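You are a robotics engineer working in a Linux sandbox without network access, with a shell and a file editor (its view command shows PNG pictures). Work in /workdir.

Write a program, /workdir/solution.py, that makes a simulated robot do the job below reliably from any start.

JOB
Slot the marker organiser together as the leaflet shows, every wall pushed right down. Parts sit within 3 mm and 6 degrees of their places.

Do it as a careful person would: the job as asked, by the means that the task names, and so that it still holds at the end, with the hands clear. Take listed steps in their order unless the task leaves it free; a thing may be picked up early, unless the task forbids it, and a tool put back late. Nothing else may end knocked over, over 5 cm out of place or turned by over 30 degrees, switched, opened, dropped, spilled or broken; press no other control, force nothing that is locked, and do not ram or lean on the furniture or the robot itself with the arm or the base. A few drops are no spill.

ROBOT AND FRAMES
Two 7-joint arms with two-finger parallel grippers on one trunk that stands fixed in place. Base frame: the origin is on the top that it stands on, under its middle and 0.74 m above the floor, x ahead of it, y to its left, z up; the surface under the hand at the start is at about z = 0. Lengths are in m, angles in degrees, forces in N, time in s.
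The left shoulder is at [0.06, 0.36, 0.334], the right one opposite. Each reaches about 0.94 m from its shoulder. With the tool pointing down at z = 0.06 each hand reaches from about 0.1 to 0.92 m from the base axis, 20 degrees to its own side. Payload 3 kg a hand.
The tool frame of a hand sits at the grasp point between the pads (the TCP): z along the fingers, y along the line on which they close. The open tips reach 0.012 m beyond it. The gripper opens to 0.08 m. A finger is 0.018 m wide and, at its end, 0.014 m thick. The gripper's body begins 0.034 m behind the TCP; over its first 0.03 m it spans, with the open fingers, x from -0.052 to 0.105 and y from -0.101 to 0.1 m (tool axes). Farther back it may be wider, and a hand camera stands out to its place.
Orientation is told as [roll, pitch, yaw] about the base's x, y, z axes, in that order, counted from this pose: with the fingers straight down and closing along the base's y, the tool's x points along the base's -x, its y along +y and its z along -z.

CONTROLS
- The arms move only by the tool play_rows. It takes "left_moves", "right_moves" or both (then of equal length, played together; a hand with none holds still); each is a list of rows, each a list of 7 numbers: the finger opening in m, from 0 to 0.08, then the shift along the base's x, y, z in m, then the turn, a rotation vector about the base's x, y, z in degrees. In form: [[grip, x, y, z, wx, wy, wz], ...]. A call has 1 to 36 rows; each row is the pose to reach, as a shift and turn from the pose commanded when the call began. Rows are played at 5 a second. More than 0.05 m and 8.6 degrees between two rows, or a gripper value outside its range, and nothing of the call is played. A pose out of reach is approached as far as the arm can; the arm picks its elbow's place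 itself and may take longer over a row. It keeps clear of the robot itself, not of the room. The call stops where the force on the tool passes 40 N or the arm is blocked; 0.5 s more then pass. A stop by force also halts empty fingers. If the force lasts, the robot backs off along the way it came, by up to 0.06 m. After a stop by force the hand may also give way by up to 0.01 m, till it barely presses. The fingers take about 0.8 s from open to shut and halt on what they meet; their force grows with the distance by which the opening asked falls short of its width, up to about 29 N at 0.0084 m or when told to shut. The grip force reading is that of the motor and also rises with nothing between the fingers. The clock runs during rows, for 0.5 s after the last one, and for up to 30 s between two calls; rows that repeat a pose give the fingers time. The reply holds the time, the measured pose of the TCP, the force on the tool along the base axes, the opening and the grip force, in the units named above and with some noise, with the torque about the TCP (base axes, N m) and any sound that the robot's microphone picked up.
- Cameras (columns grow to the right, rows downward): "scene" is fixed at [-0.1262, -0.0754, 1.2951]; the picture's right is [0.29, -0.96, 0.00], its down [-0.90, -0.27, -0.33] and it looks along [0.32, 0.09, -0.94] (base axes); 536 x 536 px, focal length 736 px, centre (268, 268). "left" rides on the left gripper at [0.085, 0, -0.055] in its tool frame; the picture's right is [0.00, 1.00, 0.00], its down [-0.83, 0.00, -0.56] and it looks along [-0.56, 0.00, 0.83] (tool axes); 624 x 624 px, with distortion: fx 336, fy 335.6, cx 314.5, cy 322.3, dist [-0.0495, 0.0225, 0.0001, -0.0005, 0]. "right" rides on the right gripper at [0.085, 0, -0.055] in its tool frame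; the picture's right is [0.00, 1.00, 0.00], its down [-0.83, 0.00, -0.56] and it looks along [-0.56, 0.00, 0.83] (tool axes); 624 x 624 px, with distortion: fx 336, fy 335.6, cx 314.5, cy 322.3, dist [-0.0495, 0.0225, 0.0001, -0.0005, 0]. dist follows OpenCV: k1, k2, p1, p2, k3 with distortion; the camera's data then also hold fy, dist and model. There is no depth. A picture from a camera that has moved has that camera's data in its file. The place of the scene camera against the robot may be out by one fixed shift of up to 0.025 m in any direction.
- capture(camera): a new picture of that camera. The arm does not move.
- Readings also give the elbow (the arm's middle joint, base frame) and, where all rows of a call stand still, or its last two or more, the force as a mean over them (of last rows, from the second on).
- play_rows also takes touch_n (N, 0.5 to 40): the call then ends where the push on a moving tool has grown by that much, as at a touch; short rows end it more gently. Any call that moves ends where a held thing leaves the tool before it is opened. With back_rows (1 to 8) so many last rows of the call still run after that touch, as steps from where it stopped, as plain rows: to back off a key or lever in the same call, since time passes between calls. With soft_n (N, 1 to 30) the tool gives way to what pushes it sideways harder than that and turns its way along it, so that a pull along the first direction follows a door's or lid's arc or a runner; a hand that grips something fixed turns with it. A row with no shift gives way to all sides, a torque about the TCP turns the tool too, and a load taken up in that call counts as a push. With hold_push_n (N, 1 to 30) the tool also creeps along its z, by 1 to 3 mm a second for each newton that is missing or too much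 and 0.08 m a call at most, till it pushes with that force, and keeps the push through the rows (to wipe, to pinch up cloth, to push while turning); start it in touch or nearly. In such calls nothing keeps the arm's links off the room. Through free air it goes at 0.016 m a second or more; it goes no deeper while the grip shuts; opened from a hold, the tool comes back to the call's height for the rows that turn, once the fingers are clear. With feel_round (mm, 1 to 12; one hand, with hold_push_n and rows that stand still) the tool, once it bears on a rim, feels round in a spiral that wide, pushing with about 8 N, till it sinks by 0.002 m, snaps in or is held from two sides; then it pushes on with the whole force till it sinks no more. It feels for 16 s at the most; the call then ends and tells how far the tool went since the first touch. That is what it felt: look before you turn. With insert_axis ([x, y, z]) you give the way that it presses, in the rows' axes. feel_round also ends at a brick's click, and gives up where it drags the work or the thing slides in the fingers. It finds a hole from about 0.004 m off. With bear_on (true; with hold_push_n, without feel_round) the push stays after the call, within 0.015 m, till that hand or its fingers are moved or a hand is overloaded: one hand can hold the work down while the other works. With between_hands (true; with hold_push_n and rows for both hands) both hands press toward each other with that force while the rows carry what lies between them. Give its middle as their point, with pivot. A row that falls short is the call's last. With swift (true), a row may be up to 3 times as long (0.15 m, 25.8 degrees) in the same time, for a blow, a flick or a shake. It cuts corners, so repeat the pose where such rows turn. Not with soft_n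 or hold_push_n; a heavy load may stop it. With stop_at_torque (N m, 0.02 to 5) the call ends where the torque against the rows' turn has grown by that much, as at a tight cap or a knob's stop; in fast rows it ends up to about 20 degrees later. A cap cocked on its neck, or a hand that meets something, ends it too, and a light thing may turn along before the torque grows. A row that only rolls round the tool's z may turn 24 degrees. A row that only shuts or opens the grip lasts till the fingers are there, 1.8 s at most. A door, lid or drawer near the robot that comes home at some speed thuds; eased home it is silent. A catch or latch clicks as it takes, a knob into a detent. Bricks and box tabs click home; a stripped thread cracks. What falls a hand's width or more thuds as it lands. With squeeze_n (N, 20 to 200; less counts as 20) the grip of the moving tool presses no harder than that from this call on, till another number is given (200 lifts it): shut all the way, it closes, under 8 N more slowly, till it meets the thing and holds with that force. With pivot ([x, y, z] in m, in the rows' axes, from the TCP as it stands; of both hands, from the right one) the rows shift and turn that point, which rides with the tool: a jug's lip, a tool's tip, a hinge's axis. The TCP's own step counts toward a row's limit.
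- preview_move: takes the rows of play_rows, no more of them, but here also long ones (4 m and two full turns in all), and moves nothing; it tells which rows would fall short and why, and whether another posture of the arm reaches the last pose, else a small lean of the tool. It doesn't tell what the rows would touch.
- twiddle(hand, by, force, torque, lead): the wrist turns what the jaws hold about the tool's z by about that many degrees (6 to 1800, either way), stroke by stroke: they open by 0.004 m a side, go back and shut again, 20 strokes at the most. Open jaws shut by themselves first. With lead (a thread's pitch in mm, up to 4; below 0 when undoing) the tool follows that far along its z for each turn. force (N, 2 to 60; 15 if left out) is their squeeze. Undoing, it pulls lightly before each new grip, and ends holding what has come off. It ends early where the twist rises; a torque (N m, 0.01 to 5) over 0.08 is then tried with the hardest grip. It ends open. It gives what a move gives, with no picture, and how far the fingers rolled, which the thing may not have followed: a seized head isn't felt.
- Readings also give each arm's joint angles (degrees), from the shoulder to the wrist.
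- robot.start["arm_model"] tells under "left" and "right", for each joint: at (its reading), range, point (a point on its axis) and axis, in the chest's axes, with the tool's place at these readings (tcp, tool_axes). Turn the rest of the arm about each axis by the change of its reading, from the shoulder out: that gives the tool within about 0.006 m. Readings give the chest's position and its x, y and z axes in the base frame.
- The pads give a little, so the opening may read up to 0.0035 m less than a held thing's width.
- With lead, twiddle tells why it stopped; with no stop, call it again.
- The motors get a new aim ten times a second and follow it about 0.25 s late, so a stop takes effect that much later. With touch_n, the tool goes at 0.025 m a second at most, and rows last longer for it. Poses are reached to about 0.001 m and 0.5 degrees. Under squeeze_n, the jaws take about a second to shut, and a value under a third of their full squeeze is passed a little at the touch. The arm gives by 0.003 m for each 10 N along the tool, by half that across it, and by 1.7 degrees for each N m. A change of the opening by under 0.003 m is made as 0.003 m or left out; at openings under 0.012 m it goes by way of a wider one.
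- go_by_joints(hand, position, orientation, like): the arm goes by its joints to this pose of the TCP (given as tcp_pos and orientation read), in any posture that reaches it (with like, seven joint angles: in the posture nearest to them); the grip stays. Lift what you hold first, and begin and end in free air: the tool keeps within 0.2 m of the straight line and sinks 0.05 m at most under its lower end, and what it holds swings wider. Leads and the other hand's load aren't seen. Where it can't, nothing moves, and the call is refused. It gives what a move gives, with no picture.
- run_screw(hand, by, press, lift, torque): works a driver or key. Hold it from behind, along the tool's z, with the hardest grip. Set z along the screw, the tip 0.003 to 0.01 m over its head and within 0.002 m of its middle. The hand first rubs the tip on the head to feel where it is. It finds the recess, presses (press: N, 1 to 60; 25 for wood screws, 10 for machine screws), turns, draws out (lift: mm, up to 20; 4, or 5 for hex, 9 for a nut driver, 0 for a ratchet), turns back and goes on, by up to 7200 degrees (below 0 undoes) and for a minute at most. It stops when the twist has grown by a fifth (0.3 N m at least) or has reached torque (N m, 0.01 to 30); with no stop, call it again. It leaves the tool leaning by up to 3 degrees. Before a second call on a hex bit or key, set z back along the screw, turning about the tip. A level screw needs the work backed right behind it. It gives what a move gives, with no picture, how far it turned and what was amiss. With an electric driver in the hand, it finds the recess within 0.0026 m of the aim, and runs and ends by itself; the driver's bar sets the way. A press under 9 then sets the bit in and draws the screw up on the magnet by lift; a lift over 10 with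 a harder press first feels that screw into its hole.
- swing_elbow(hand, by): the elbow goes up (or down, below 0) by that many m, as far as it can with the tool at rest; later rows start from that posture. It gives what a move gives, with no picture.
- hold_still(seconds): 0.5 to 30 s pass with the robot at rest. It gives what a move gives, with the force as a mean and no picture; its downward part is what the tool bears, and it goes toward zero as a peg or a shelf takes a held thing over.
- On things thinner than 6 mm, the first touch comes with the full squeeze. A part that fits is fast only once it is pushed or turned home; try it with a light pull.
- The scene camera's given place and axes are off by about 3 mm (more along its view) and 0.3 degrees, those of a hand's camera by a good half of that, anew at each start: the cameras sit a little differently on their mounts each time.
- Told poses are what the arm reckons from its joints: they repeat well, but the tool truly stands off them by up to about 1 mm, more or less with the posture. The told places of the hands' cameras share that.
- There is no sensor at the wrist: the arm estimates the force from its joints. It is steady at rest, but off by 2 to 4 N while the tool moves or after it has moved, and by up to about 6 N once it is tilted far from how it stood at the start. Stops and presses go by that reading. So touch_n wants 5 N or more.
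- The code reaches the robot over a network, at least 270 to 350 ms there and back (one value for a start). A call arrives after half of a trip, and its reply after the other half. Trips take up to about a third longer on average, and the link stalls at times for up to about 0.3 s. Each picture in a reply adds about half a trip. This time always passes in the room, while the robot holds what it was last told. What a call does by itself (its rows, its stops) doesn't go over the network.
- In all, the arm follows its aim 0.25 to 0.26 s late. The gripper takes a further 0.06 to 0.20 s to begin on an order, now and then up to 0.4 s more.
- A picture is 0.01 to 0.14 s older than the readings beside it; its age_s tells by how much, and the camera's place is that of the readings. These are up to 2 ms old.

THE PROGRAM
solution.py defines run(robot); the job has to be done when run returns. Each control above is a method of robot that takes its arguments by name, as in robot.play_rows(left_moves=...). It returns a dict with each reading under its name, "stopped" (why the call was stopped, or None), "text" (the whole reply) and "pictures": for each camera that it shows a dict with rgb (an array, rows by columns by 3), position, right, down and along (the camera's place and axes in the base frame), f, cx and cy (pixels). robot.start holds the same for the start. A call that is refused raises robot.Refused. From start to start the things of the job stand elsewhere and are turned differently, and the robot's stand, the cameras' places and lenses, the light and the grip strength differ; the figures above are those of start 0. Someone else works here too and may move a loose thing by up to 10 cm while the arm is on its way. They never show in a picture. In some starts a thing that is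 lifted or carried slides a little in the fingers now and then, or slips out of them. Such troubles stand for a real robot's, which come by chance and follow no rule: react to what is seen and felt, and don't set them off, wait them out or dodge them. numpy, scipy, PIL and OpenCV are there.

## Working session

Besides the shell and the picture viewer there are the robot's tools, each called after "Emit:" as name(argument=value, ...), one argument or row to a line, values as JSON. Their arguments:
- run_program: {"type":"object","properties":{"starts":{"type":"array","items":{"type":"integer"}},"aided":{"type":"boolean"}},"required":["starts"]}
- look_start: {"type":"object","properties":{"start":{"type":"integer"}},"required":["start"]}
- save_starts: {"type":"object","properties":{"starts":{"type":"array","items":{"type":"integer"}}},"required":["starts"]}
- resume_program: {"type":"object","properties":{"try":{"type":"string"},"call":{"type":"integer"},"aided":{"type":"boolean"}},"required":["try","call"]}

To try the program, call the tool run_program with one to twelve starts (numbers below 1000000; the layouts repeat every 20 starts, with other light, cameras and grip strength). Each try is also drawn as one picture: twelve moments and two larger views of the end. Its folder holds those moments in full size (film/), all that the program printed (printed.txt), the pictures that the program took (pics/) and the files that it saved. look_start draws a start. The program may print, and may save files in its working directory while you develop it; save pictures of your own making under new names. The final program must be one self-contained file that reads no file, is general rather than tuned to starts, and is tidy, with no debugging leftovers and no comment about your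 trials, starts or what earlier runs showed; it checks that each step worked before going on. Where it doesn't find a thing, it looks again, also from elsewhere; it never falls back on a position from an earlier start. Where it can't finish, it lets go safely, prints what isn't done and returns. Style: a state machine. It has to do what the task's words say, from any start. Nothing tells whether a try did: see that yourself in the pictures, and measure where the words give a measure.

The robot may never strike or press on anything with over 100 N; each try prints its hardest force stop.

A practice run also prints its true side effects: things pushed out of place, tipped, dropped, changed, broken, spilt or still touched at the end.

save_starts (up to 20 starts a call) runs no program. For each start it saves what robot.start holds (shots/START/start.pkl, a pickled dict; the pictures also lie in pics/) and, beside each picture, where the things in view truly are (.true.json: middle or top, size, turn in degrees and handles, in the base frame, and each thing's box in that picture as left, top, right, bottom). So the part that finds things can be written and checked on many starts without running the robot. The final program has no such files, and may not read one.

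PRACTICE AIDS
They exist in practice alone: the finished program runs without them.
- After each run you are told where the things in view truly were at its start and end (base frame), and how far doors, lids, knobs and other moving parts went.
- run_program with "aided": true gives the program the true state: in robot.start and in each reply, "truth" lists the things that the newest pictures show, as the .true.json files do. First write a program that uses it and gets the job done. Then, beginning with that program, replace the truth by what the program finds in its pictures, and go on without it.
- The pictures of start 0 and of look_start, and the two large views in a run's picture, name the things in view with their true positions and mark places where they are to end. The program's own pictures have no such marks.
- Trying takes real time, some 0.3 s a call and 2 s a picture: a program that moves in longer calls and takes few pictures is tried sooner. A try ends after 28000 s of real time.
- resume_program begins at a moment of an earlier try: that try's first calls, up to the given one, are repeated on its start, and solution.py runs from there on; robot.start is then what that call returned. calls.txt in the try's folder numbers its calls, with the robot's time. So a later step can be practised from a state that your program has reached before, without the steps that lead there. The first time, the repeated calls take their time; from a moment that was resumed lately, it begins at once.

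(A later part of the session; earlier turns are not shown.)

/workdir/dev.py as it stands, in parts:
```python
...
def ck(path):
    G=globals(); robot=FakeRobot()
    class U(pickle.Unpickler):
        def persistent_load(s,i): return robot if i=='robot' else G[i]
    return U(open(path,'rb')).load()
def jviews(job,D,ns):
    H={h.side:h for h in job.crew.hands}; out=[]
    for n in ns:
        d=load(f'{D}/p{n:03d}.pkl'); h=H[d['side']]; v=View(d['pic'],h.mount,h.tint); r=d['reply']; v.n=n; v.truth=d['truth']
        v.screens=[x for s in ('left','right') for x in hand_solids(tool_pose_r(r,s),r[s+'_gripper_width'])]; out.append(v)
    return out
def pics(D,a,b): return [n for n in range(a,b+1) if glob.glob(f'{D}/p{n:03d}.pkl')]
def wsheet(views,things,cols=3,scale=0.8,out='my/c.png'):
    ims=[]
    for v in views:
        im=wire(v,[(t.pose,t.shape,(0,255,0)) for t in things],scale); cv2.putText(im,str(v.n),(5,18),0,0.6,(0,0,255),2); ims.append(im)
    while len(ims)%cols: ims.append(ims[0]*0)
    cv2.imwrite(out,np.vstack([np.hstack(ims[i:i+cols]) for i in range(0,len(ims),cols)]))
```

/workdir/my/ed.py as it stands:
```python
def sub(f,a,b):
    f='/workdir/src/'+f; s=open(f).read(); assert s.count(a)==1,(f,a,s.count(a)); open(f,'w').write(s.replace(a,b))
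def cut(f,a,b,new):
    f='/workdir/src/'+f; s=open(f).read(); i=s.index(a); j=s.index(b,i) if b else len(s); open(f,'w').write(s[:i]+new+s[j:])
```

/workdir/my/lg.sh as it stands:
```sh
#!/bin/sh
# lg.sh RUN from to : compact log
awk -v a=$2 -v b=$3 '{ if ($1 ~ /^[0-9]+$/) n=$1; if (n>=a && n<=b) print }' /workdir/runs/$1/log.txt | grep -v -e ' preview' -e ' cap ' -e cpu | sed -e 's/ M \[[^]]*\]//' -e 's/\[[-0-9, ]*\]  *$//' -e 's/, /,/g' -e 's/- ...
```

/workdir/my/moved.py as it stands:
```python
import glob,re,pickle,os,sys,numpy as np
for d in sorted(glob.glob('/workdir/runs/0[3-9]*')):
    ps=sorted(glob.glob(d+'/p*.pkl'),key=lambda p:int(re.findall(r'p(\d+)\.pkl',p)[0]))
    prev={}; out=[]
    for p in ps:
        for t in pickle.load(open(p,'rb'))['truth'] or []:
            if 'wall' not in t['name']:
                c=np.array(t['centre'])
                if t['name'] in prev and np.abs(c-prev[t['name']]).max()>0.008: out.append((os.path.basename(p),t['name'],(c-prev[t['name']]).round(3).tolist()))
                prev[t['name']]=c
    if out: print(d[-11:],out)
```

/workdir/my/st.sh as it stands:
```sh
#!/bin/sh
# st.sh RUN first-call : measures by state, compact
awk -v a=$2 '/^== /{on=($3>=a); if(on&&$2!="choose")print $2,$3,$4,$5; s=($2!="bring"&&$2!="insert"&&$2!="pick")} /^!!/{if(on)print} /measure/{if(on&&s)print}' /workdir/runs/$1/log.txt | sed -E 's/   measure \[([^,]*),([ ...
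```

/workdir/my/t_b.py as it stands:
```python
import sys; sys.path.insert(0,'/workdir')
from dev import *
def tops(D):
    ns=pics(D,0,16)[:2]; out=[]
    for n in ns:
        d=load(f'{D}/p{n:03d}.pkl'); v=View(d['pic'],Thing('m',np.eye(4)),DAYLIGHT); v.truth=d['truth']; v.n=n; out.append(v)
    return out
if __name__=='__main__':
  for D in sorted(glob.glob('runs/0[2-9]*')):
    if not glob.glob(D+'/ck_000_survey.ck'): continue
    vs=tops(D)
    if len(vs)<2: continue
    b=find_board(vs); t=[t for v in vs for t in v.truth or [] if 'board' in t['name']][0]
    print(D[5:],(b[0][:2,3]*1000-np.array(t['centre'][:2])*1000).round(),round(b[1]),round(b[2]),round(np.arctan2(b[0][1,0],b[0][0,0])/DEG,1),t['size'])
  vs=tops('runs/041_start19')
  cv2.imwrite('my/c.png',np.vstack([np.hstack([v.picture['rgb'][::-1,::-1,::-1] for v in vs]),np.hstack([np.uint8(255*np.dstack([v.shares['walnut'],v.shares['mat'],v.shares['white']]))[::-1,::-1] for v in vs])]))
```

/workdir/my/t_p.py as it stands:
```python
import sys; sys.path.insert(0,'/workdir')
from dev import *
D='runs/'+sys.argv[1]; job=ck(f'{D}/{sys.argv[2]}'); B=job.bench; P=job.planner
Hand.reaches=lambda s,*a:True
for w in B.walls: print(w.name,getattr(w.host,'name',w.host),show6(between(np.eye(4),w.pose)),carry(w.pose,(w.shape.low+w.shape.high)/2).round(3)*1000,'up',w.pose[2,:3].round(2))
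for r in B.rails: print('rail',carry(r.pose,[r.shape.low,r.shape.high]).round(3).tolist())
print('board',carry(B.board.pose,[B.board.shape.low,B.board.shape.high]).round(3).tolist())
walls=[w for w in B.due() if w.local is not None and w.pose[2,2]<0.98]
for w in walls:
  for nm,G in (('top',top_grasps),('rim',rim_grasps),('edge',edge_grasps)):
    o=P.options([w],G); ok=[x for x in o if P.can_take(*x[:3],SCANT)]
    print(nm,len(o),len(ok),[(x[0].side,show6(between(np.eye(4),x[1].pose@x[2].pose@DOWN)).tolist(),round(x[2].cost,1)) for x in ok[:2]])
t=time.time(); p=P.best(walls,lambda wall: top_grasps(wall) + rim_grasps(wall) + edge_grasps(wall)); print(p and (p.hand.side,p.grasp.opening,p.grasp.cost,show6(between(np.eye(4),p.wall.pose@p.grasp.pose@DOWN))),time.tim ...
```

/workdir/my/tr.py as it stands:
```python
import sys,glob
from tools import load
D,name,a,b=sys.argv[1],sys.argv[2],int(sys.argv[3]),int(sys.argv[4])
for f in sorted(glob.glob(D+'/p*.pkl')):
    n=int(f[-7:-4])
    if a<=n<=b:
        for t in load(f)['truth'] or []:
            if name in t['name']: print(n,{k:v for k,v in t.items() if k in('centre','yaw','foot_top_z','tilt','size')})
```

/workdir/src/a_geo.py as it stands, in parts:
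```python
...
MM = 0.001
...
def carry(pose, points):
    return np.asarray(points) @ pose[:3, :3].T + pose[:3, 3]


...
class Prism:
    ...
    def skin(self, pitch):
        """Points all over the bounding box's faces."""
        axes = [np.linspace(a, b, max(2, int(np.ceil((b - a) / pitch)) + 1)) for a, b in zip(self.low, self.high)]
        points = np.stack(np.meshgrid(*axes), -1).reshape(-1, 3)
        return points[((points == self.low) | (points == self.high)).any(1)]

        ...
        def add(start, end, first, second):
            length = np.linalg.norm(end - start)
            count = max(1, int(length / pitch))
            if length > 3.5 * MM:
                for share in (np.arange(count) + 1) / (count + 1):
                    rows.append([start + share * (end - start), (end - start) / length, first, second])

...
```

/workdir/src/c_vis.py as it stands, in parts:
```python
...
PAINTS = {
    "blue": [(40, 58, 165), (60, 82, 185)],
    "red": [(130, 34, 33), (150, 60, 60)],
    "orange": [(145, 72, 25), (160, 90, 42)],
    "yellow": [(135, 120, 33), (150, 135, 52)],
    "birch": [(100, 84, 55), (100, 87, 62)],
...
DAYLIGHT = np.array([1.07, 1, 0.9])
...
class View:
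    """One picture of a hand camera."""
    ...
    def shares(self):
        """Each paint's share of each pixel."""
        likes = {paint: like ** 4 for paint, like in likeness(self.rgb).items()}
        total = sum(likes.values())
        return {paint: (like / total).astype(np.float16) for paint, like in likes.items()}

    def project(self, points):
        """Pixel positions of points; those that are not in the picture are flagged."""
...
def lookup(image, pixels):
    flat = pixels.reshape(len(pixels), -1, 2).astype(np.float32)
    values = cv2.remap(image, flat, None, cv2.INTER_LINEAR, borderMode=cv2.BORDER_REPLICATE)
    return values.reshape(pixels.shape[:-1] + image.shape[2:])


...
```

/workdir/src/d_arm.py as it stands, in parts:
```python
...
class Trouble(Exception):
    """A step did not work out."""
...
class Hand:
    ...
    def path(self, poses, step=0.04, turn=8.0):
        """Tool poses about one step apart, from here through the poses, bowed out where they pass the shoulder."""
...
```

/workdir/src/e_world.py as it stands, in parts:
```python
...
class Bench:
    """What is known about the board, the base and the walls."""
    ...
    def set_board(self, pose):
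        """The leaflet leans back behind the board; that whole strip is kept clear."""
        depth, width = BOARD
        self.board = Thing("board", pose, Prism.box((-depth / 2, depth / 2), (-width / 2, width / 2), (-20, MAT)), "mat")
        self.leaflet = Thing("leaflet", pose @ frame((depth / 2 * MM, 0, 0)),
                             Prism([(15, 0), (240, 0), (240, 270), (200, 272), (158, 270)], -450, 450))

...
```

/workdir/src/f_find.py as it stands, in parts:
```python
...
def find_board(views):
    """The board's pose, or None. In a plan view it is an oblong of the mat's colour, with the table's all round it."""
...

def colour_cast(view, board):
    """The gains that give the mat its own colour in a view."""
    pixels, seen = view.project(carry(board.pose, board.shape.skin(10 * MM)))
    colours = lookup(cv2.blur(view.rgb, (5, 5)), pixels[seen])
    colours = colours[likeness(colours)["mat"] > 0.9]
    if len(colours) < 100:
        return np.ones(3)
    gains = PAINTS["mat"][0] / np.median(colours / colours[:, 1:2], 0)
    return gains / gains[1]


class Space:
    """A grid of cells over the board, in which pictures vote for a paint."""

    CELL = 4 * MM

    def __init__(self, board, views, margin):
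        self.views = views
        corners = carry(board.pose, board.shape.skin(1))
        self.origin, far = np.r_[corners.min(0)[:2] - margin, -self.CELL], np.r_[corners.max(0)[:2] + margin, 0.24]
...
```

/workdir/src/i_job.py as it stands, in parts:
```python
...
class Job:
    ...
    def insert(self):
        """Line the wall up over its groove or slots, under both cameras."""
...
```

Emit:
run_program(
  starts=[15,32,33,49],
  aided=true,
)

```text
start 15: the program ran to its end; ended at 2181 s after 1051 calls; force stops 0; side effects: none; picture: runs/043_start15/film.png
truly, at the start (base frame, m): yellow long wall middle [0.311, 0.272, 0.034], turned -90.0 degrees; orange long wall middle [0.187, 0.272, 0.041], turned -90.0 degrees; red long wall middle [0.373, 0.272, 0.048], turned -90.0 degrees; blue long wall middle [0.249, 0.272, 0.055], turned -90.0 degrees; sloping cross wall middle [0.265, -0.088, 0.052], turned 0.0 degrees; sloping cross wall middle [0.265, -0.128, 0.052], turned -180.0 degrees; sloping cross wall middle [0.265, -0.168, 0.052], turned 0.0 degrees; sloping cross wall middle [0.265, -0.208, 0.052], turned 0.0 degrees; sloping cross wall middle [0.265, -0.248, 0.052], turned -180.0 degrees; organiser leaflet middle [0.583, 0.03, 0.133], turned -91.0 degrees
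truly, at the end (base frame, m): yellow long wall middle [0.207, 0.083, 0.046], turned -91.0 degrees; orange long wall middle [0.247, 0.083, 0.053], turned -91.0 degrees; red long wall middle [0.287, 0.082, 0.06], turned -91.0 degrees; blue long wall middle [0.327, 0.082, 0.067], turned -91.0 degrees; sloping cross wall middle [0.268, 0.155, 0.072], turned -1.0 degrees; sloping cross wall middle [0.267, 0.119, 0.072], turned -1.0 degrees; sloping cross wall middle [0.267, 0.083, 0.073], turned 0.0 degrees; sloping cross wall middle [0.266, 0.047, 0.073], turned -1.0 degrees; sloping cross wall middle [0.266, 0.011, 0.073], turned -1.0 degrees
 look_again Rb [188 bring: DROP3] recover look_again Rb Rr press-Rb Ro [341 bring: DROP2] recover look_again Ro Ry Rc [446 bring: DROP5] recover look_again Rc Lc [562 bring: stopped in row 6 (left hand): the held thing left the tool; the comman] recover look_again Lc [604 bring: stopped in row 5 (left hand): the held thing left the tool; the comman] recover look_again Lc hand_over press-Rc Lc [752 bring: stopped in row 4 (left hand): the held thing left the tool; the comman] recover look_again Lc Rc [850 bring: DROP5] recover look_again Lc hand_over Lc inspect finish

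start 32: the program ran to its end; ended at 453 s after 220 calls; force stops 0; side effects: none; picture: runs/043_start32/film.png
truly, at the start (base frame, m): yellow long wall middle [0.361, 0.372, 0.034], turned -90.0 degrees; orange long wall middle [0.237, 0.372, 0.041], turned -90.0 degrees; red long wall middle [0.423, 0.372, 0.048], turned -90.0 degrees; blue long wall middle [0.299, 0.372, 0.055], turned -90.0 degrees; sloping cross wall middle [0.315, 0.012, 0.052], turned 0.0 degrees; sloping cross wall middle [0.315, -0.028, 0.052], turned -180.0 degrees; sloping cross wall middle [0.315, -0.068, 0.052], turned 0.0 degrees; sloping cross wall middle [0.315, -0.108, 0.052], turned 0.0 degrees; sloping cross wall middle [0.315, -0.148, 0.052], turned -180.0 degrees; organiser leaflet middle [0.63, 0.064, 0.133], turned -91.0 degrees; organiser work board middle [0.355, 0.15, 0.012], turned -90.0 degrees; grooved organiser base middle [0.315, 0.15, 0.019], turned -90.0 degrees
truly, at the end (base frame, m): yellow long wall middle [0.361, 0.372, 0.034], turned -90.0 degrees; orange long wall middle [0.192, 0.366, 0.014], turned -88.0 degrees; red long wall middle [0.335, 0.151, 0.06], turned -90.0 degrees; blue long wall middle [0.375, 0.151, 0.067], turned -90.0 degrees; sloping cross wall middle [0.315, 0.012, 0.052], turned 0.0 degrees; sloping cross wall middle [0.315, -0.028, 0.052], turned -180.0 degrees; sloping cross wall middle [0.315, -0.068, 0.052], turned 0.0 degrees; sloping cross wall middle [0.315, -0.108, 0.052], turned 0.0 degrees; sloping cross wall middle [0.315, -0.148, 0.052], turned -180.0 degrees
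 Rb Lr Ro [147 bring: DROP3] recover look_again [170 choose: there is no way to take the orange] recover look_again [188 choose: there is no way to take the orange] recover look_again [204 choose: there is no way to take the orange] recover look_again [220 choose: there is no way to take the orange]

start 33: the program ran to its end; ended at 1907 s after 970 calls; force stops 0; side effects: none; picture: runs/043_start33/film.png
truly, at the start (base frame, m): yellow long wall middle [0.361, 0.272, 0.034], turned -90.0 degrees; orange long wall middle [0.237, 0.272, 0.041], turned -90.0 degrees; red long wall middle [0.423, 0.272, 0.048], turned -90.0 degrees; blue long wall middle [0.299, 0.272, 0.055], turned -90.0 degrees; sloping cross wall middle [0.315, -0.088, 0.052], turned 0.0 degrees; sloping cross wall middle [0.315, -0.128, 0.052], turned -180.0 degrees; sloping cross wall middle [0.315, -0.168, 0.052], turned 0.0 degrees; sloping cross wall middle [0.315, -0.208, 0.052], turned 0.0 degrees; sloping cross wall middle [0.315, -0.248, 0.052], turned -180.0 degrees; organiser leaflet middle [0.635, 0.066, 0.133], turned -89.0 degrees; organiser work board middle [0.355, 0.05, 0.012], turned -90.0 degrees; grooved organiser base middle [0.315, 0.05, 0.019], turned -90.0 degrees
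truly, at the end (base frame, m): yellow long wall middle [0.252, 0.053, 0.046], turned -90.0 degrees; orange long wall middle [0.292, 0.053, 0.053], turned -90.0 degrees; red long wall middle [0.332, 0.053, 0.06], turned -90.0 degrees; blue long wall middle [0.371, 0.053, 0.067], turned -90.0 degrees; sloping cross wall middle [0.312, -0.019, 0.072], turned 0.0 degrees; sloping cross wall middle [0.312, 0.017, 0.073], turned 0.0 degrees; sloping cross wall middle [0.312, 0.053, 0.074], turned 0.0 degrees; sloping cross wall middle [0.312, 0.089, 0.073], turned 0.0 degrees; sloping cross wall middle [0.312, 0.125, 0.073], turned 0.0 degrees
 Rb [71 bring: DROP3] recover look_again Rb Lr Ro [193 bring: DROP5] recover look_again Ro Ry [280 bring: DROP3] recover look_again Ry Rc Lc press-Rc Lb* press-Rc Lc Lc [636 bring: DROP7] recover look_again press-Rc Lc hand_over [706 hand_over: the right hand fell short] recover look_again hand_over Lc press-Lc Lc* press-Lc inspect finish

start 49: the program ran to its end; ended at 1609 s after 872 calls; force stops 0; side effects: none; picture: runs/043_start49/film.png
truly, at the start (base frame, m): yellow long wall middle [0.361, 0.172, 0.034], turned -90.0 degrees; orange long wall middle [0.237, 0.172, 0.041], turned -90.0 degrees; red long wall middle [0.423, 0.172, 0.048], turned -90.0 degrees; blue long wall middle [0.299, 0.172, 0.055], turned -90.0 degrees; sloping cross wall middle [0.315, -0.188, 0.052], turned 0.0 degrees; sloping cross wall middle [0.315, -0.228, 0.052], turned -180.0 degrees; sloping cross wall middle [0.315, -0.268, 0.052], turned 0.0 degrees; sloping cross wall middle [0.315, -0.308, 0.052], turned 0.0 degrees; sloping cross wall middle [0.315, -0.348, 0.052], turned -180.0 degrees; organiser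 leaflet middle [0.627, -0.059, 0.133], turned -90.0 degrees; organiser work board middle [0.355, -0.05, 0.012], turned -90.0 degrees; grooved organiser base middle [0.315, -0.05, 0.019], turned -90.0 degrees
truly, at the end (base frame, m): yellow long wall middle [0.259, -0.052, 0.046], turned -91.0 degrees; orange long wall middle [0.299, -0.053, 0.053], turned -90.0 degrees; red long wall middle [0.339, -0.053, 0.06], turned -90.0 degrees; blue long wall middle [0.378, -0.053, 0.066], turned -90.0 degrees; sloping cross wall middle [0.319, -0.053, 0.073], turned -1.0 degrees; sloping cross wall middle [0.319, -0.089, 0.073], turned 0.0 degrees; sloping cross wall middle [0.319, -0.017, 0.073], turned 0.0 degrees; sloping cross wall middle [0.319, 0.019, 0.073], turned 0.0 degrees; sloping cross wall middle [0.319, -0.125, 0.072], turned 0.0 degrees
 Rb [69 bring: DROP3] recover look_again Lb Lr [177 bring: DROP2] recover look_again press-Lb Lr Ro Ry Rc Lc [430 bring: DROP3] recover look_again Lb* Lc Lc press-Lc Lc [651 bring: DROP6] recover look_again Lc Lc press-Lc inspect finish
```

```bash
cd /workdir; sed -i "s#runs/0\[3-9\]\*#runs/04[3-9]*#" my/moved.py; python3 my/moved.py; ls runs/043_start15 | grep -E 'ck_(0|1[0-9][0-9]_)' | tr '\n' ' '; python3 my/t_p.py 043_start15 $(ls runs/043_start15 | grep look_again | head -1);  python3 my/t_p.py 043_start32 ck_170_choose.ck 2>&1 | tail -22
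```

```text
043_start15 [('p611.pkl', 'grooved organiser base', [0.006, 0.035, 0.0]), ('p611.pkl', 'organiser work board', [0.006, 0.035, 0.0])]
ck_000_survey.ck ck_064_look_again.ck ck_177_choose.ck ck_178_pick.ck ck_186_bring.ck ck_188_recover.ck ck_189_look_again.ck blue None [247.88 272.     9.07  -0.07  -0.01  90.18] [248. 272.  55.] up [-0. -0.  1.]
red None [371.97 272.57   8.62   0.05   0.36  90.07] [372. 273.  47.] up [-0.  0.  1.]
orange None [185.74 271.81   8.73  -0.02  -0.23 -89.81] [186. 272.  40.] up [0. 0. 1.]
yellow None [309.89 272.13   9.27  -0.11   0.17 -89.85] [310. 272.  34.] up [-0. -0.  1.]
cross wall None [ 265.42 -248.81    8.92   -0.35   -0.25 -179.79] [ 266. -249.   53.] up [0. 0. 1.]
cross wall None [265.45 -88.68   8.42  -0.18  -0.12   0.1 ] [265. -89.  52.] up [ 0. -0.  1.]
cross wall None [ 265.68 -249.39    9.03    0.1    -1.19 -179.37] [ 266. -249.   53.] up [-0.    0.01  1.  ]
rail [[0.387, 0.216, 0.009], [0.171, 0.228, 0.023]]
rail [[0.387, 0.316, 0.009], [0.171, 0.328, 0.023]]
rail [[0.311, -0.074, 0.008], [0.3, -0.264, 0.023]]
rail [[0.231, -0.074, 0.009], [0.22, -0.265, 0.023]]
board [[0.147, -0.27, -0.02], [0.457, 0.37, 0.009]]
None 6.628036499023438e-05
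Traceback (most recent call last):
  File "/workdir/my/t_p.py", line 3, in <module>
    D='runs/'+sys.argv[1]; job=ck(f'{D}/{sys.argv[2]}'); B=job.bench; P=job.planner
                               ~~^^^^^^^^^^^^^^^^^^^^^^
  File "/workdir/dev.py", line 51, in ck
    return U(open(path,'rb')).load()
             ~~~~^^^^^^^^^^^
FileNotFoundError: [Errno 2] No such file or directory: 'runs/043_start32/ck_170_choose.ck'
```

View /workdir/runs/043_start32/film.png

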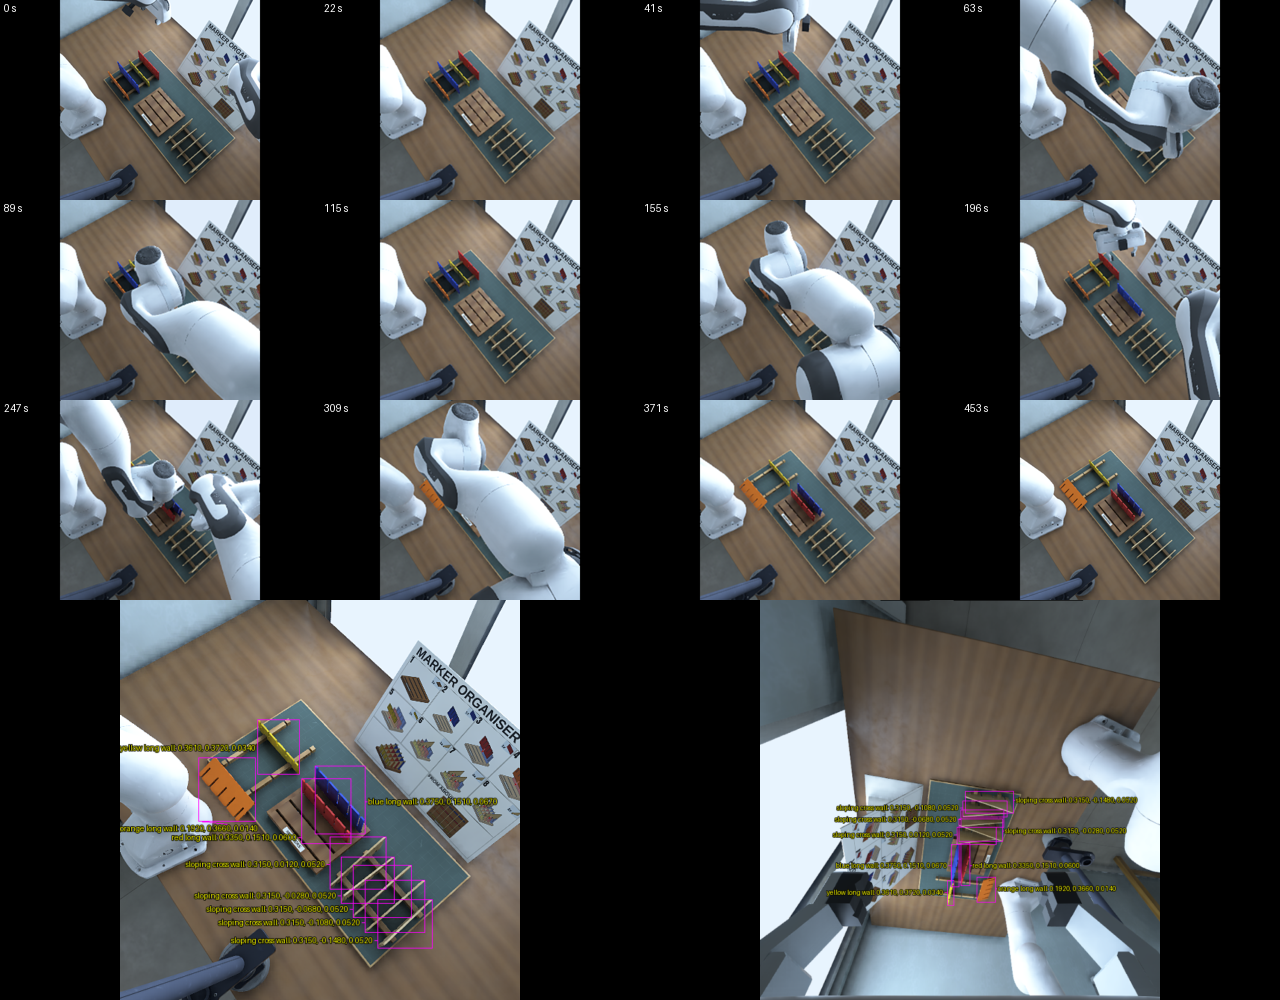

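```bash
cd /workdir; sh my/lg.sh 043_start15 590 613 200; python3 my/tr.py runs/043_start15 board 560 615 | awk '{print $1,$3,$4,$5}' | tr '\n' ';'; python3 my/t_p.py 043_start15 ck_177_choose.ck | cut -c1-110;  python3 my/t_p.py 043_start32 $(ls runs/043_start32 | grep 'ck_1[67]._choose' | head -1) 2>&1 | tail -22 | grep -v cross
```

```text
590 r 7 [0.2604,-0.104,0.2676] [-3.0,7.1,55.8] F [-0.7,-0.6,-0.3] w 0.08 
591 r 6 [0.2583,-0.0843,0.2661] [0.1,13.3,89.9] F [-1.4,-1.9,0.8] w 0.08 
593 r 8 [0.3654,-0.2644,0.4354] [0.7,5.9,95.4] F [-2.1,-0.8,-1.1] w 0.08 
594 r swing_elbow [0.3652,-0.2642,0.435] [0.8,6.0,95.4] F [-1.7,-0.4,0.1] w 0.08 
595 r 7 [0.4504,-0.4208,0.5803] [-0.2,-0.2,99.8] F [-0.3,-0.5,-0.2] w 0.08 
596 r swing_elbow [0.4504,-0.4207,0.5801] [-0.2,-0.2,99.8] F [-1.0,-0.1,-0.5] w 0.08 
== choose 596
== pick 597 left cross wall [45.0,0,70.1,-34.0,0,0.0]
598 l 10 [0.3314,0.1739,0.3604] [3.5,-2.1,-142.3] F [0.9,-0.7,-0.2] w 0.0282 
599 l 10 [0.2124,-0.071,0.1429] [8.4,1.6,175.6] F [1.1,0.3,-2.4] w 0.0282 
601 l 3 [0.2155,-0.0772,0.1034] [8.3,1.5,176.2] F [0.5,0,-0.7] w 0.0282 
602 l 2 [0.2152,-0.0822,0.0744] [8.4,1.1,176.2] F [0.2,0.7,-0.9] w 0.0282 
603 l 1 [0.2151,-0.0873,0.0798] [10.4,1.6,175.6] F [-1.3,-8.5,8.5] w 0.0121 
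== bring 603
604 l 12 [0.216,-0.0821,0.1534] [8.4,1.3,175.8] F [0,0.9,-1.1] w 0.0 [60,3,10,149,5,20,-118] stopped in row 5 (left hand): the held thing left the tool; the commanded pose is now the measured one 
!! stopped in row 5 (left hand): the held thing left the tool; the commanded pose is now the measured one
== recover 604
605 l hold_still [0.2159,-0.0819,0.153] [8.3,1.2,175.8] F [0.3,0.5,-0.6] w 0.0 
== look_again 605
606 l 10 [0.3323,0.1692,0.3668] [3.8,-2.5,-142.3] F [-0.6,-0.3,-1.3] w 0.0 
607 l 10 [0.4497,0.4199,0.5808] [0.1,0.1,-100.1] F [0.7,0.9,-1.1] w 0.0 
608 l swing_elbow [0.4497,0.4196,0.5806] [0.1,0.1,-100.1] F [0.6,1.0,-1.1] w 0.0 
609 l 8 [0.3787,0.1973,0.4271] [-2.5,-8.2,-114.8] F [-0.7,3.2,-1.6] w 0.08 
610 l 8 [0.3083,-0.0244,0.2735] [-0.2,-17.2,-130.0] F [0.5,1.2,-2.7] w 0.08 
612 l 9 [0.2581,-0.0141,0.2732] [-5.4,-14.9,-75.5] F [-1.3,2.5,-2.1] w 0.08 
613 l 8 [0.2145,-0.0057,0.2723] [-12.8,-14.4,-27.7] F [0,2.1,-2.4] w 0.08 
568 [0.305, 0.05, 0.012],;572 [0.305, 0.05, 0.012],;574 [0.305, 0.05, 0.012],;577 [0.305, 0.05, 0.012],;584 [0.305, 0.05, 0.012],;589 [0.305, 0.05, 0.012],;592 [0.305, 0.05, 0.012],;600 [0.305, 0.05, 0.012],;611 [0.311, 0.085, 0.012],;615 [0.311, 0.085, 0.012],;blue None [247.64 272.07   9.09  -0.     0.13  90.13] [248. 272.  55.] up [-0.  0.  1.]
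red None [371.99 272.44   8.75  -0.05   0.21  90.03] [372. 273.  47.] up [-0.  0.  1.]
orange None [185.51 272.     9.04  -0.03   0.   -89.87] [186. 272.  41.] up [ 0. -0.  1.]
yellow None [309.79 272.26   9.22  -0.24   0.21 -89.95] [310. 272.  34.] up [ 0.   -0.01  1.  ]
cross wall None [ 264.81 -249.11    8.42   -0.31   -0.16 -179.86] [ 265. -249.   52.] up [0. 0. 1.]
cross wall None [264.77 -88.7    8.42  -0.06  -0.     0.08] [265. -89.  52.] up [ 0. -0.  1.]
cross wall None [ 264.81 -249.1     8.43   -0.31   -0.16 -179.86] [ 265. -249.   52.] up [0. 0. 1.]
cross wall None [ 264.5  -128.83    8.52   -0.15   -0.02 -179.82] [ 265. -129.   52.] up [0. 0. 1.]
cross wall None [ 265.07 -168.95    8.58   -0.09    0.04    0.1 ] [ 265. -169.   52.] up [-0. -0.  1.]
rail [[0.387, 0.216, 0.009], [0.171, 0.228, 0.023]]
rail [[0.387, 0.316, 0.009], [0.171, 0.328, 0.023]]
rail [[0.311, -0.074, 0.008], [0.3, -0.264, 0.023]]
rail [[0.231, -0.074, 0.009], [0.22, -0.265, 0.023]]
board [[0.147, -0.27, -0.02], [0.457, 0.37, 0.009]]
None 4.792213439941406e-05
blue base [376.53 150.47  20.12  -0.6   -0.3   90.  ] [376. 151.  66.] up [-0.   -0.01  1.  ]
red base [335.31 149.66  20.94   0.07   0.48  90.03] [336. 150.  60.] up [-0.    0.01  1.  ]
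orange None [222.06 367.49  24.38 -83.52 -86.36  58.59] [193. 367.  13.] up [ 0.   -0.93 -0.37]
yellow None [361.54 372.76   8.78  -0.01   0.49 -89.96] [362. 373.  33.] up [-0.01 -0.01  1.  ]
rail [[0.439, 0.317, 0.01], [0.222, 0.329, 0.023]]
rail [[0.439, 0.417, 0.01], [0.222, 0.429, 0.023]]
rail [[0.269, -0.164, 0.009], [0.282, 0.027, 0.022]]
rail [[0.349, -0.164, 0.009], [0.362, 0.027, 0.023]]
board [[0.201, -0.171, -0.02], [0.511, 0.469, 0.009]]
top 0 0 []
rim 1262 0 []
edge 180 0 []
None 7.864534616470337
```

```bash
cd /workdir; python3 my/tr.py runs/043_start15 cross 592 615 | cut -c1-150 | awk '!s[$3 $4 $5]++'; cat > my/sh.py <<'EOF'
import sys; sys.path.insert(0,'/workdir')
from dev import *
D='runs/'+sys.argv[1]; job=ck(f'{D}/{sys.argv[2]}'); vs=jviews(job,D,[int(a) for a in sys.argv[3:]])
wsheet(vs,job.bench.walls,cols=min(3,len(vs)),scale=0.9 if len(vs)>2 else 1.2)
EOF
python3 my/sh.py 043_start15 ck_603_bring.ck 572 577 589 592 600 611; sh my/st.sh 043_start15 430 200 | head -24
```

```text
592 {'centre': [0.265, -0.086, 0.052], 'size': [0.15, 0.004, 0.087], 'yaw': 0.0, 'tilt': 2, 'foot_top_z': [0.009, 0.096]}
592 {'centre': [0.258, -0.102, 0.055], 'size': [0.15, 0.004, 0.087], 'yaw': 176.0, 'tilt': 43, 'foot_top_z': [0.02, 0.091]}
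592 {'centre': [0.263, 0.048, 0.073], 'size': [0.15, 0.004, 0.087], 'yaw': 1.0, 'tilt': 0, 'foot_top_z': [0.029, 0.116]}
592 {'centre': [0.265, -0.208, 0.052], 'size': [0.15, 0.004, 0.087], 'yaw': 0.0, 'tilt': 0, 'foot_top_z': [0.009, 0.096]}
592 {'centre': [0.265, -0.248, 0.052], 'size': [0.15, 0.004, 0.087], 'yaw': -180.0, 'tilt': 0, 'foot_top_z': [0.009, 0.096]}
611 {'centre': [0.269, -0.05, 0.052], 'size': [0.15, 0.004, 0.087], 'yaw': -1.0, 'tilt': 2, 'foot_top_z': [0.009, 0.096]}
611 {'centre': [0.26, -0.071, 0.053], 'size': [0.15, 0.004, 0.087], 'yaw': 173.0, 'tilt': 49, 'foot_top_z': [0.023, 0.083]}
611 {'centre': [0.269, 0.083, 0.073], 'size': [0.15, 0.004, 0.087], 'yaw': 0.0, 'tilt': 0, 'foot_top_z': [0.029, 0.116]}
611 {'centre': [0.267, -0.172, 0.052], 'size': [0.15, 0.004, 0.087], 'yaw': -1.0, 'tilt': 0, 'foot_top_z': [0.009, 0.096]}
611 {'centre': [0.266, -0.212, 0.052], 'size': [0.15, 0.004, 0.087], 'yaw': 179.0, 'tilt': 0, 'foot_top_z': [0.009, 0.096]}
pick 438 right cross bring 444  
!! DROP5
recover 446  
look_again 447  
pick 480 right cross bring 487 insert 490 enter 499 steady 506 thread 510 lap 523 let_go 541 : 263.2 48.1 b-0.2 r-1.6 o-1.6 y-1.3 c-0.4 
pick 554 left cross bring 561  
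!! stopped in row 6 (left hand): the held thing left the tool; the commanded pose is now the measured one
recover 562  
look_again 563  
pick 597 left cross bring 603  
!! stopped in row 5 (left hand): the held thing left the tool; the commanded pose is now the measured one
recover 604  
look_again 605  
pick 639 left cross bring 646  
hand_over 646 bring 663 insert 666 enter 674 thread 680 lap 691 let_go 709 : 266.3 81.7 b-0.3 r-2.2 o-2.3 y-2.1 c16.3 c0.1 
press 718 : 265.9 81.7 b-0.3 r-2.1 o-2.4 y-2.3 c16.7 c-0.2 : 267.2 81.6 b0.3 r0.3 o0.4 y0.3 c-0.7 c0.0 
pick 744 left cross bring 751  
!! stopped in row 4 (left hand): the held thing left the tool; the commanded pose is now the measured one
recover 752  
look_again 753  
pick 786 left cross bring 792 insert 795 enter 803 thread 809 lap 819 let_go 833 : 267.2 81.7 b0.2 r0.1 o-0.2 y-0.2 c-0.0 c-0.3 c0.3 
pick 842 right cross bring 848  
!! DROP5
recover 850  
```

View /workdir/my/c.png

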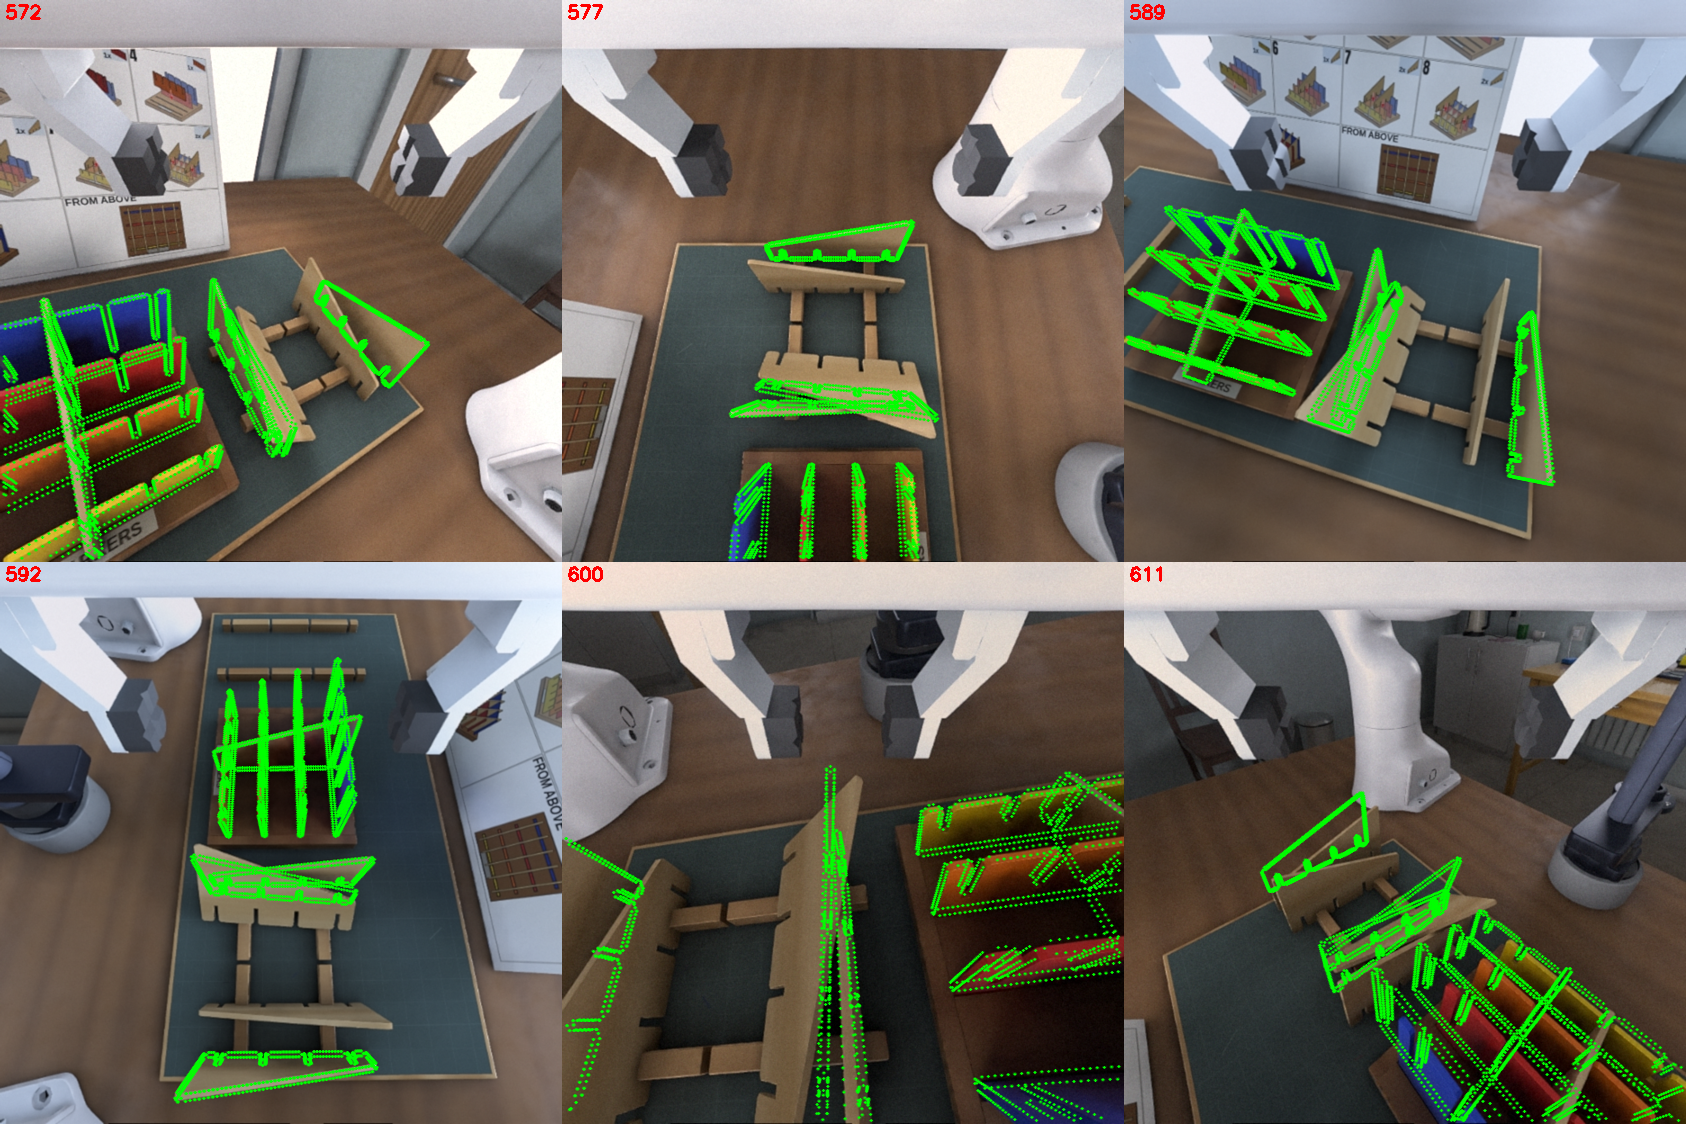

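```bash
cd /workdir; cat > my/t_c2.py <<'EOF'
import sys; sys.path.insert(0,'/workdir')
from dev import *
D='runs/'+sys.argv[1]; job=ck(f'{D}/{sys.argv[2]}'); vs=jviews(job,D,[int(a) for a in sys.argv[3:]])
print([h.tint for h in job.crew.hands], pics(D,0,64))
rows=[np.hstack([np.uint8(v.rgb.clip(0,255))[::-1,::-1,::-1] for v in vs]),np.hstack([np.uint8(255*np.dstack([v.shares['walnut'],v.shares['mat'],v.shares['birch']]))[::-1,::-1] for v in vs])]
cv2.imwrite('my/c.png',cv2.resize(np.vstack(rows),None,fx=0.65,fy=0.65,interpolation=cv2.INTER_AREA))
EOF
python3 my/t_c2.py 043_start15 ck_064_look_again.ck $(grep cap runs/043_start15/log.txt | head -14 | awk '{print $1}' | sed -n '2p;7p;8p;12p' | tr '\n' ' ')
```

```text
[array([1.07, 1.  , 0.9 ]), array([1.06, 1.  , 0.86])] [8, 15, 23, 27, 30, 33, 35, 38, 45, 49, 52, 55, 58, 61]
```

View /workdir/my/c.png

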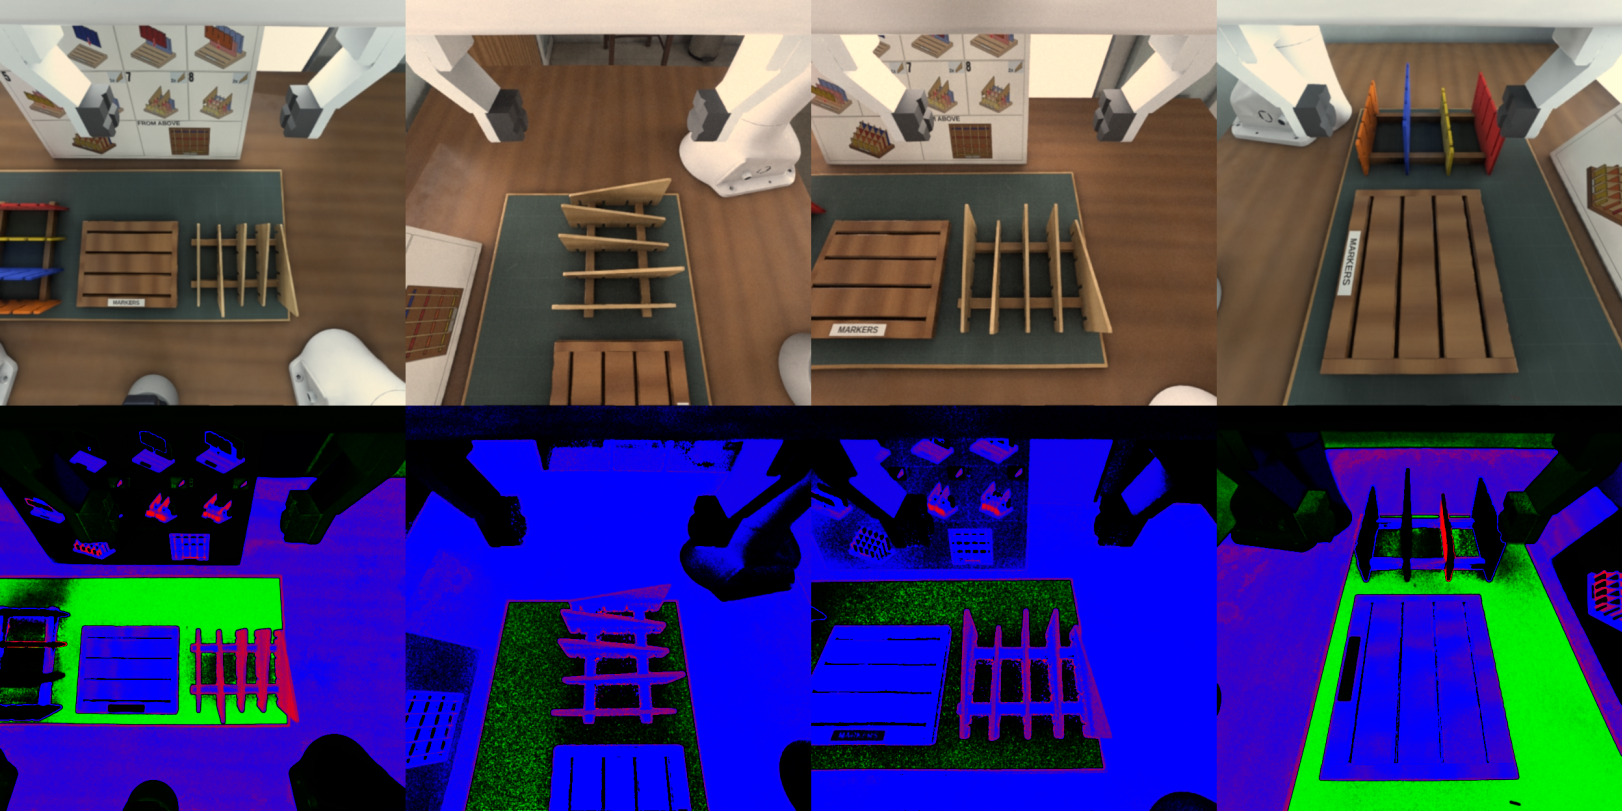

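```bash
cd /workdir; python3 - <<'EOF'
import sys; sys.path.insert(0,'/workdir/my')
from ed import *
cut('f_find.py','def colour_cast(view, board):','class Space:','''def colour_cast(view, board):
    """The gains that give the mat its own colour in a view. Of all that is on the board, it is the least red."""
    points = board.shape.skin(6 * MM)
    pixels, seen = view.project(carry(board.pose, points[points[:, 2] > 0]))
    if seen.sum() < 500:
        raise Trouble("too little of the board is to be seen")
    colours = lookup(cv2.blur(view.rgb, (5, 5)), pixels[seen]) + 1
    hues = colours / colours[:, 1:2]
    hue = np.median(hues[hues[:, 0] < np.percentile(hues[:, 0], 35)], 0)
    gains = PAINTS["mat"][0] / np.median(hues[np.abs(hues - hue).max(1) < 0.08], 0)
    return gains / gains[1]


''')
EOF
cat > my/t_b3.py <<'EOF'
import sys; sys.path.insert(0,'/workdir'); sys.path.insert(0,'/workdir/my')
from t_b import *
seen=set()
for D in sorted(glob.glob('runs/0[2-9]*')):
    if not glob.glob(D+'/ck_000_survey.ck') or D[9:] in seen: continue
    cks=sorted(glob.glob(D+'/ck_0[4-9]*_choose.ck')+glob.glob(D+'/ck_0[4-9]*_look_again.ck'))
    vs=tops(D); seen.add(D[9:])
    if len(vs)<2 or not cks: continue
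    try: job=ck(cks[0])
    except Exception as e: continue
    B=Bench(); B.set_board(find_board(vs))
    print(D[5:],'old',[h.tint[::2] for h in job.crew.hands],'new',[(DAYLIGHT*colour_cast(v,B.board))[::2] for v in vs])
    if D[-2:] in('15','19','14'):
        for v in jviews(job,D,pics(D,0,64)): print('   ',v.n,colour_cast(View(v.picture,v.mount,DAYLIGHT),B.board)[::2]*DAYLIGHT[::2],end='')
        print()
EOF
python3 my/t_b3.py | sed 's/array//g'
```

```text
032_start25 old [([1.08, 0.91]), ([1.1, 0.9])] new [([1.07, 0.91]), ([1.1, 0.9])]
035_start40 old [([1.1 , 0.89]), ([1.08, 0.91])] new [([1.1 , 0.89]), ([1.08, 0.91])]
036_start11 old [([1.08, 0.86]), ([1.09, 0.86])] new [([1.08, 0.86]), ([1.1 , 0.86])]
036_start12 old [([1.07, 0.9 ]), ([1.01, 0.91])] new [([1.07, 0.9 ]), ([1.01, 0.91])]
036_start17 old [([1.11, 0.92]), ([1.05, 0.91])] new [([1.1 , 0.92]), ([1.04, 0.91])]
036_start8 old [([1.15, 0.91]), ([1.05, 0.89])] new [([1.15, 0.91]), ([1.05, 0.89])]
037_start28 old [([1.08, 0.89]), ([1.1 , 0.89])] new [([1.08, 0.89]), ([1.1 , 0.89])]
037_start37 old [([1.1 , 0.89]), ([1.06, 0.89])] new [([1.09, 0.89]), ([1.06, 0.89])]
038_start23 old [([1.09, 0.88]), ([1.13, 0.86])] new [([1.09, 0.87]), ([1.14, 0.86])]
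038_start24 old [([1.11, 0.88]), ([1.13, 0.89])] new [([1.12, 0.88]), ([1.14, 0.89])]
038_start41 old [([1.09, 0.9 ]), ([1.16, 0.87])] new [([1.09, 0.9 ]), ([1.16, 0.87])]
038_start47 old [([1.14, 0.88]), ([1.1 , 0.89])] new [([1.14, 0.87]), ([1.09, 0.89])]
041_start10 old [([1.09, 0.88]), ([1.1 , 0.91])] new [([1.09, 0.88]), ([1.1 , 0.91])]
041_start14 old [([1.1, 0.9]), ([1.11, 0.89])] new [([1.1, 0.9]), ([1.11, 0.89])]
    7 [1.1 0.9]    12 [1.11 0.89]    18 [1.09 0.9 ]    23 [1.08 0.9 ]    26 [1.08 0.9 ]    29 [1.1 0.9]    31 [1.1 0.9]    34 [1.09 0.9 ]    41 [1.11 0.89]    45 [1.11 0.89]    48 [1.1  0.89]    51 [1.1  0.89]    54 [1.09 0.89]    57 [1.1  0.89]
041_start16 old [([1.07, 0.93]), ([1.05, 0.96])] new [([1.07, 0.93]), ([1.05, 0.96])]
041_start19 old [([1.02, 0.9 ]), ([1.05, 0.89])] new [([1.01, 0.9 ]), ([1.05, 0.89])]
    8 [1.01 0.9 ]    13 [1.05 0.89]    20 [1.01 0.9 ]    24 [1.   0.89]    27 [1.01 0.9 ]    30 [1.02 0.9 ]    32 [1.03 0.9 ]    35 [1.02 0.9 ]    42 [1.06 0.88]    46 [1.06 0.89]    49 [1.05 0.88]    52 [1.04 0.88]    55 [1.05 0.88]    58 [1.05 0.88]
043_start15 old [([1.07, 0.9 ]), ([1.06, 0.86])] new [([0.96, 0.94]), ([1.06, 0.86])]
    8 [0.96 0.94]    15 [1.06 0.86]    23 [0.96 0.95]    27 [0.95 0.94]    30 [0.95 0.95]    33 [0.96 0.94]    35 [0.96 0.95]    38 [0.96 0.95]    45 [1.06 0.86]    49 [1.07 0.86]    52 [1.07 0.85]    55 [1.05 0.86]    58 [1.05 0.85]    61 [1.07 0.86]
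043_start32 old [([1.12, 0.89]), ([1.21, 0.85])] new [([1.12, 0.89]), ([1.2 , 0.85])]
043_start49 old [([1.12, 0.88]), ([1.06, 0.89])] new [([1.12, 0.88]), ([1.06, 0.89])]
```

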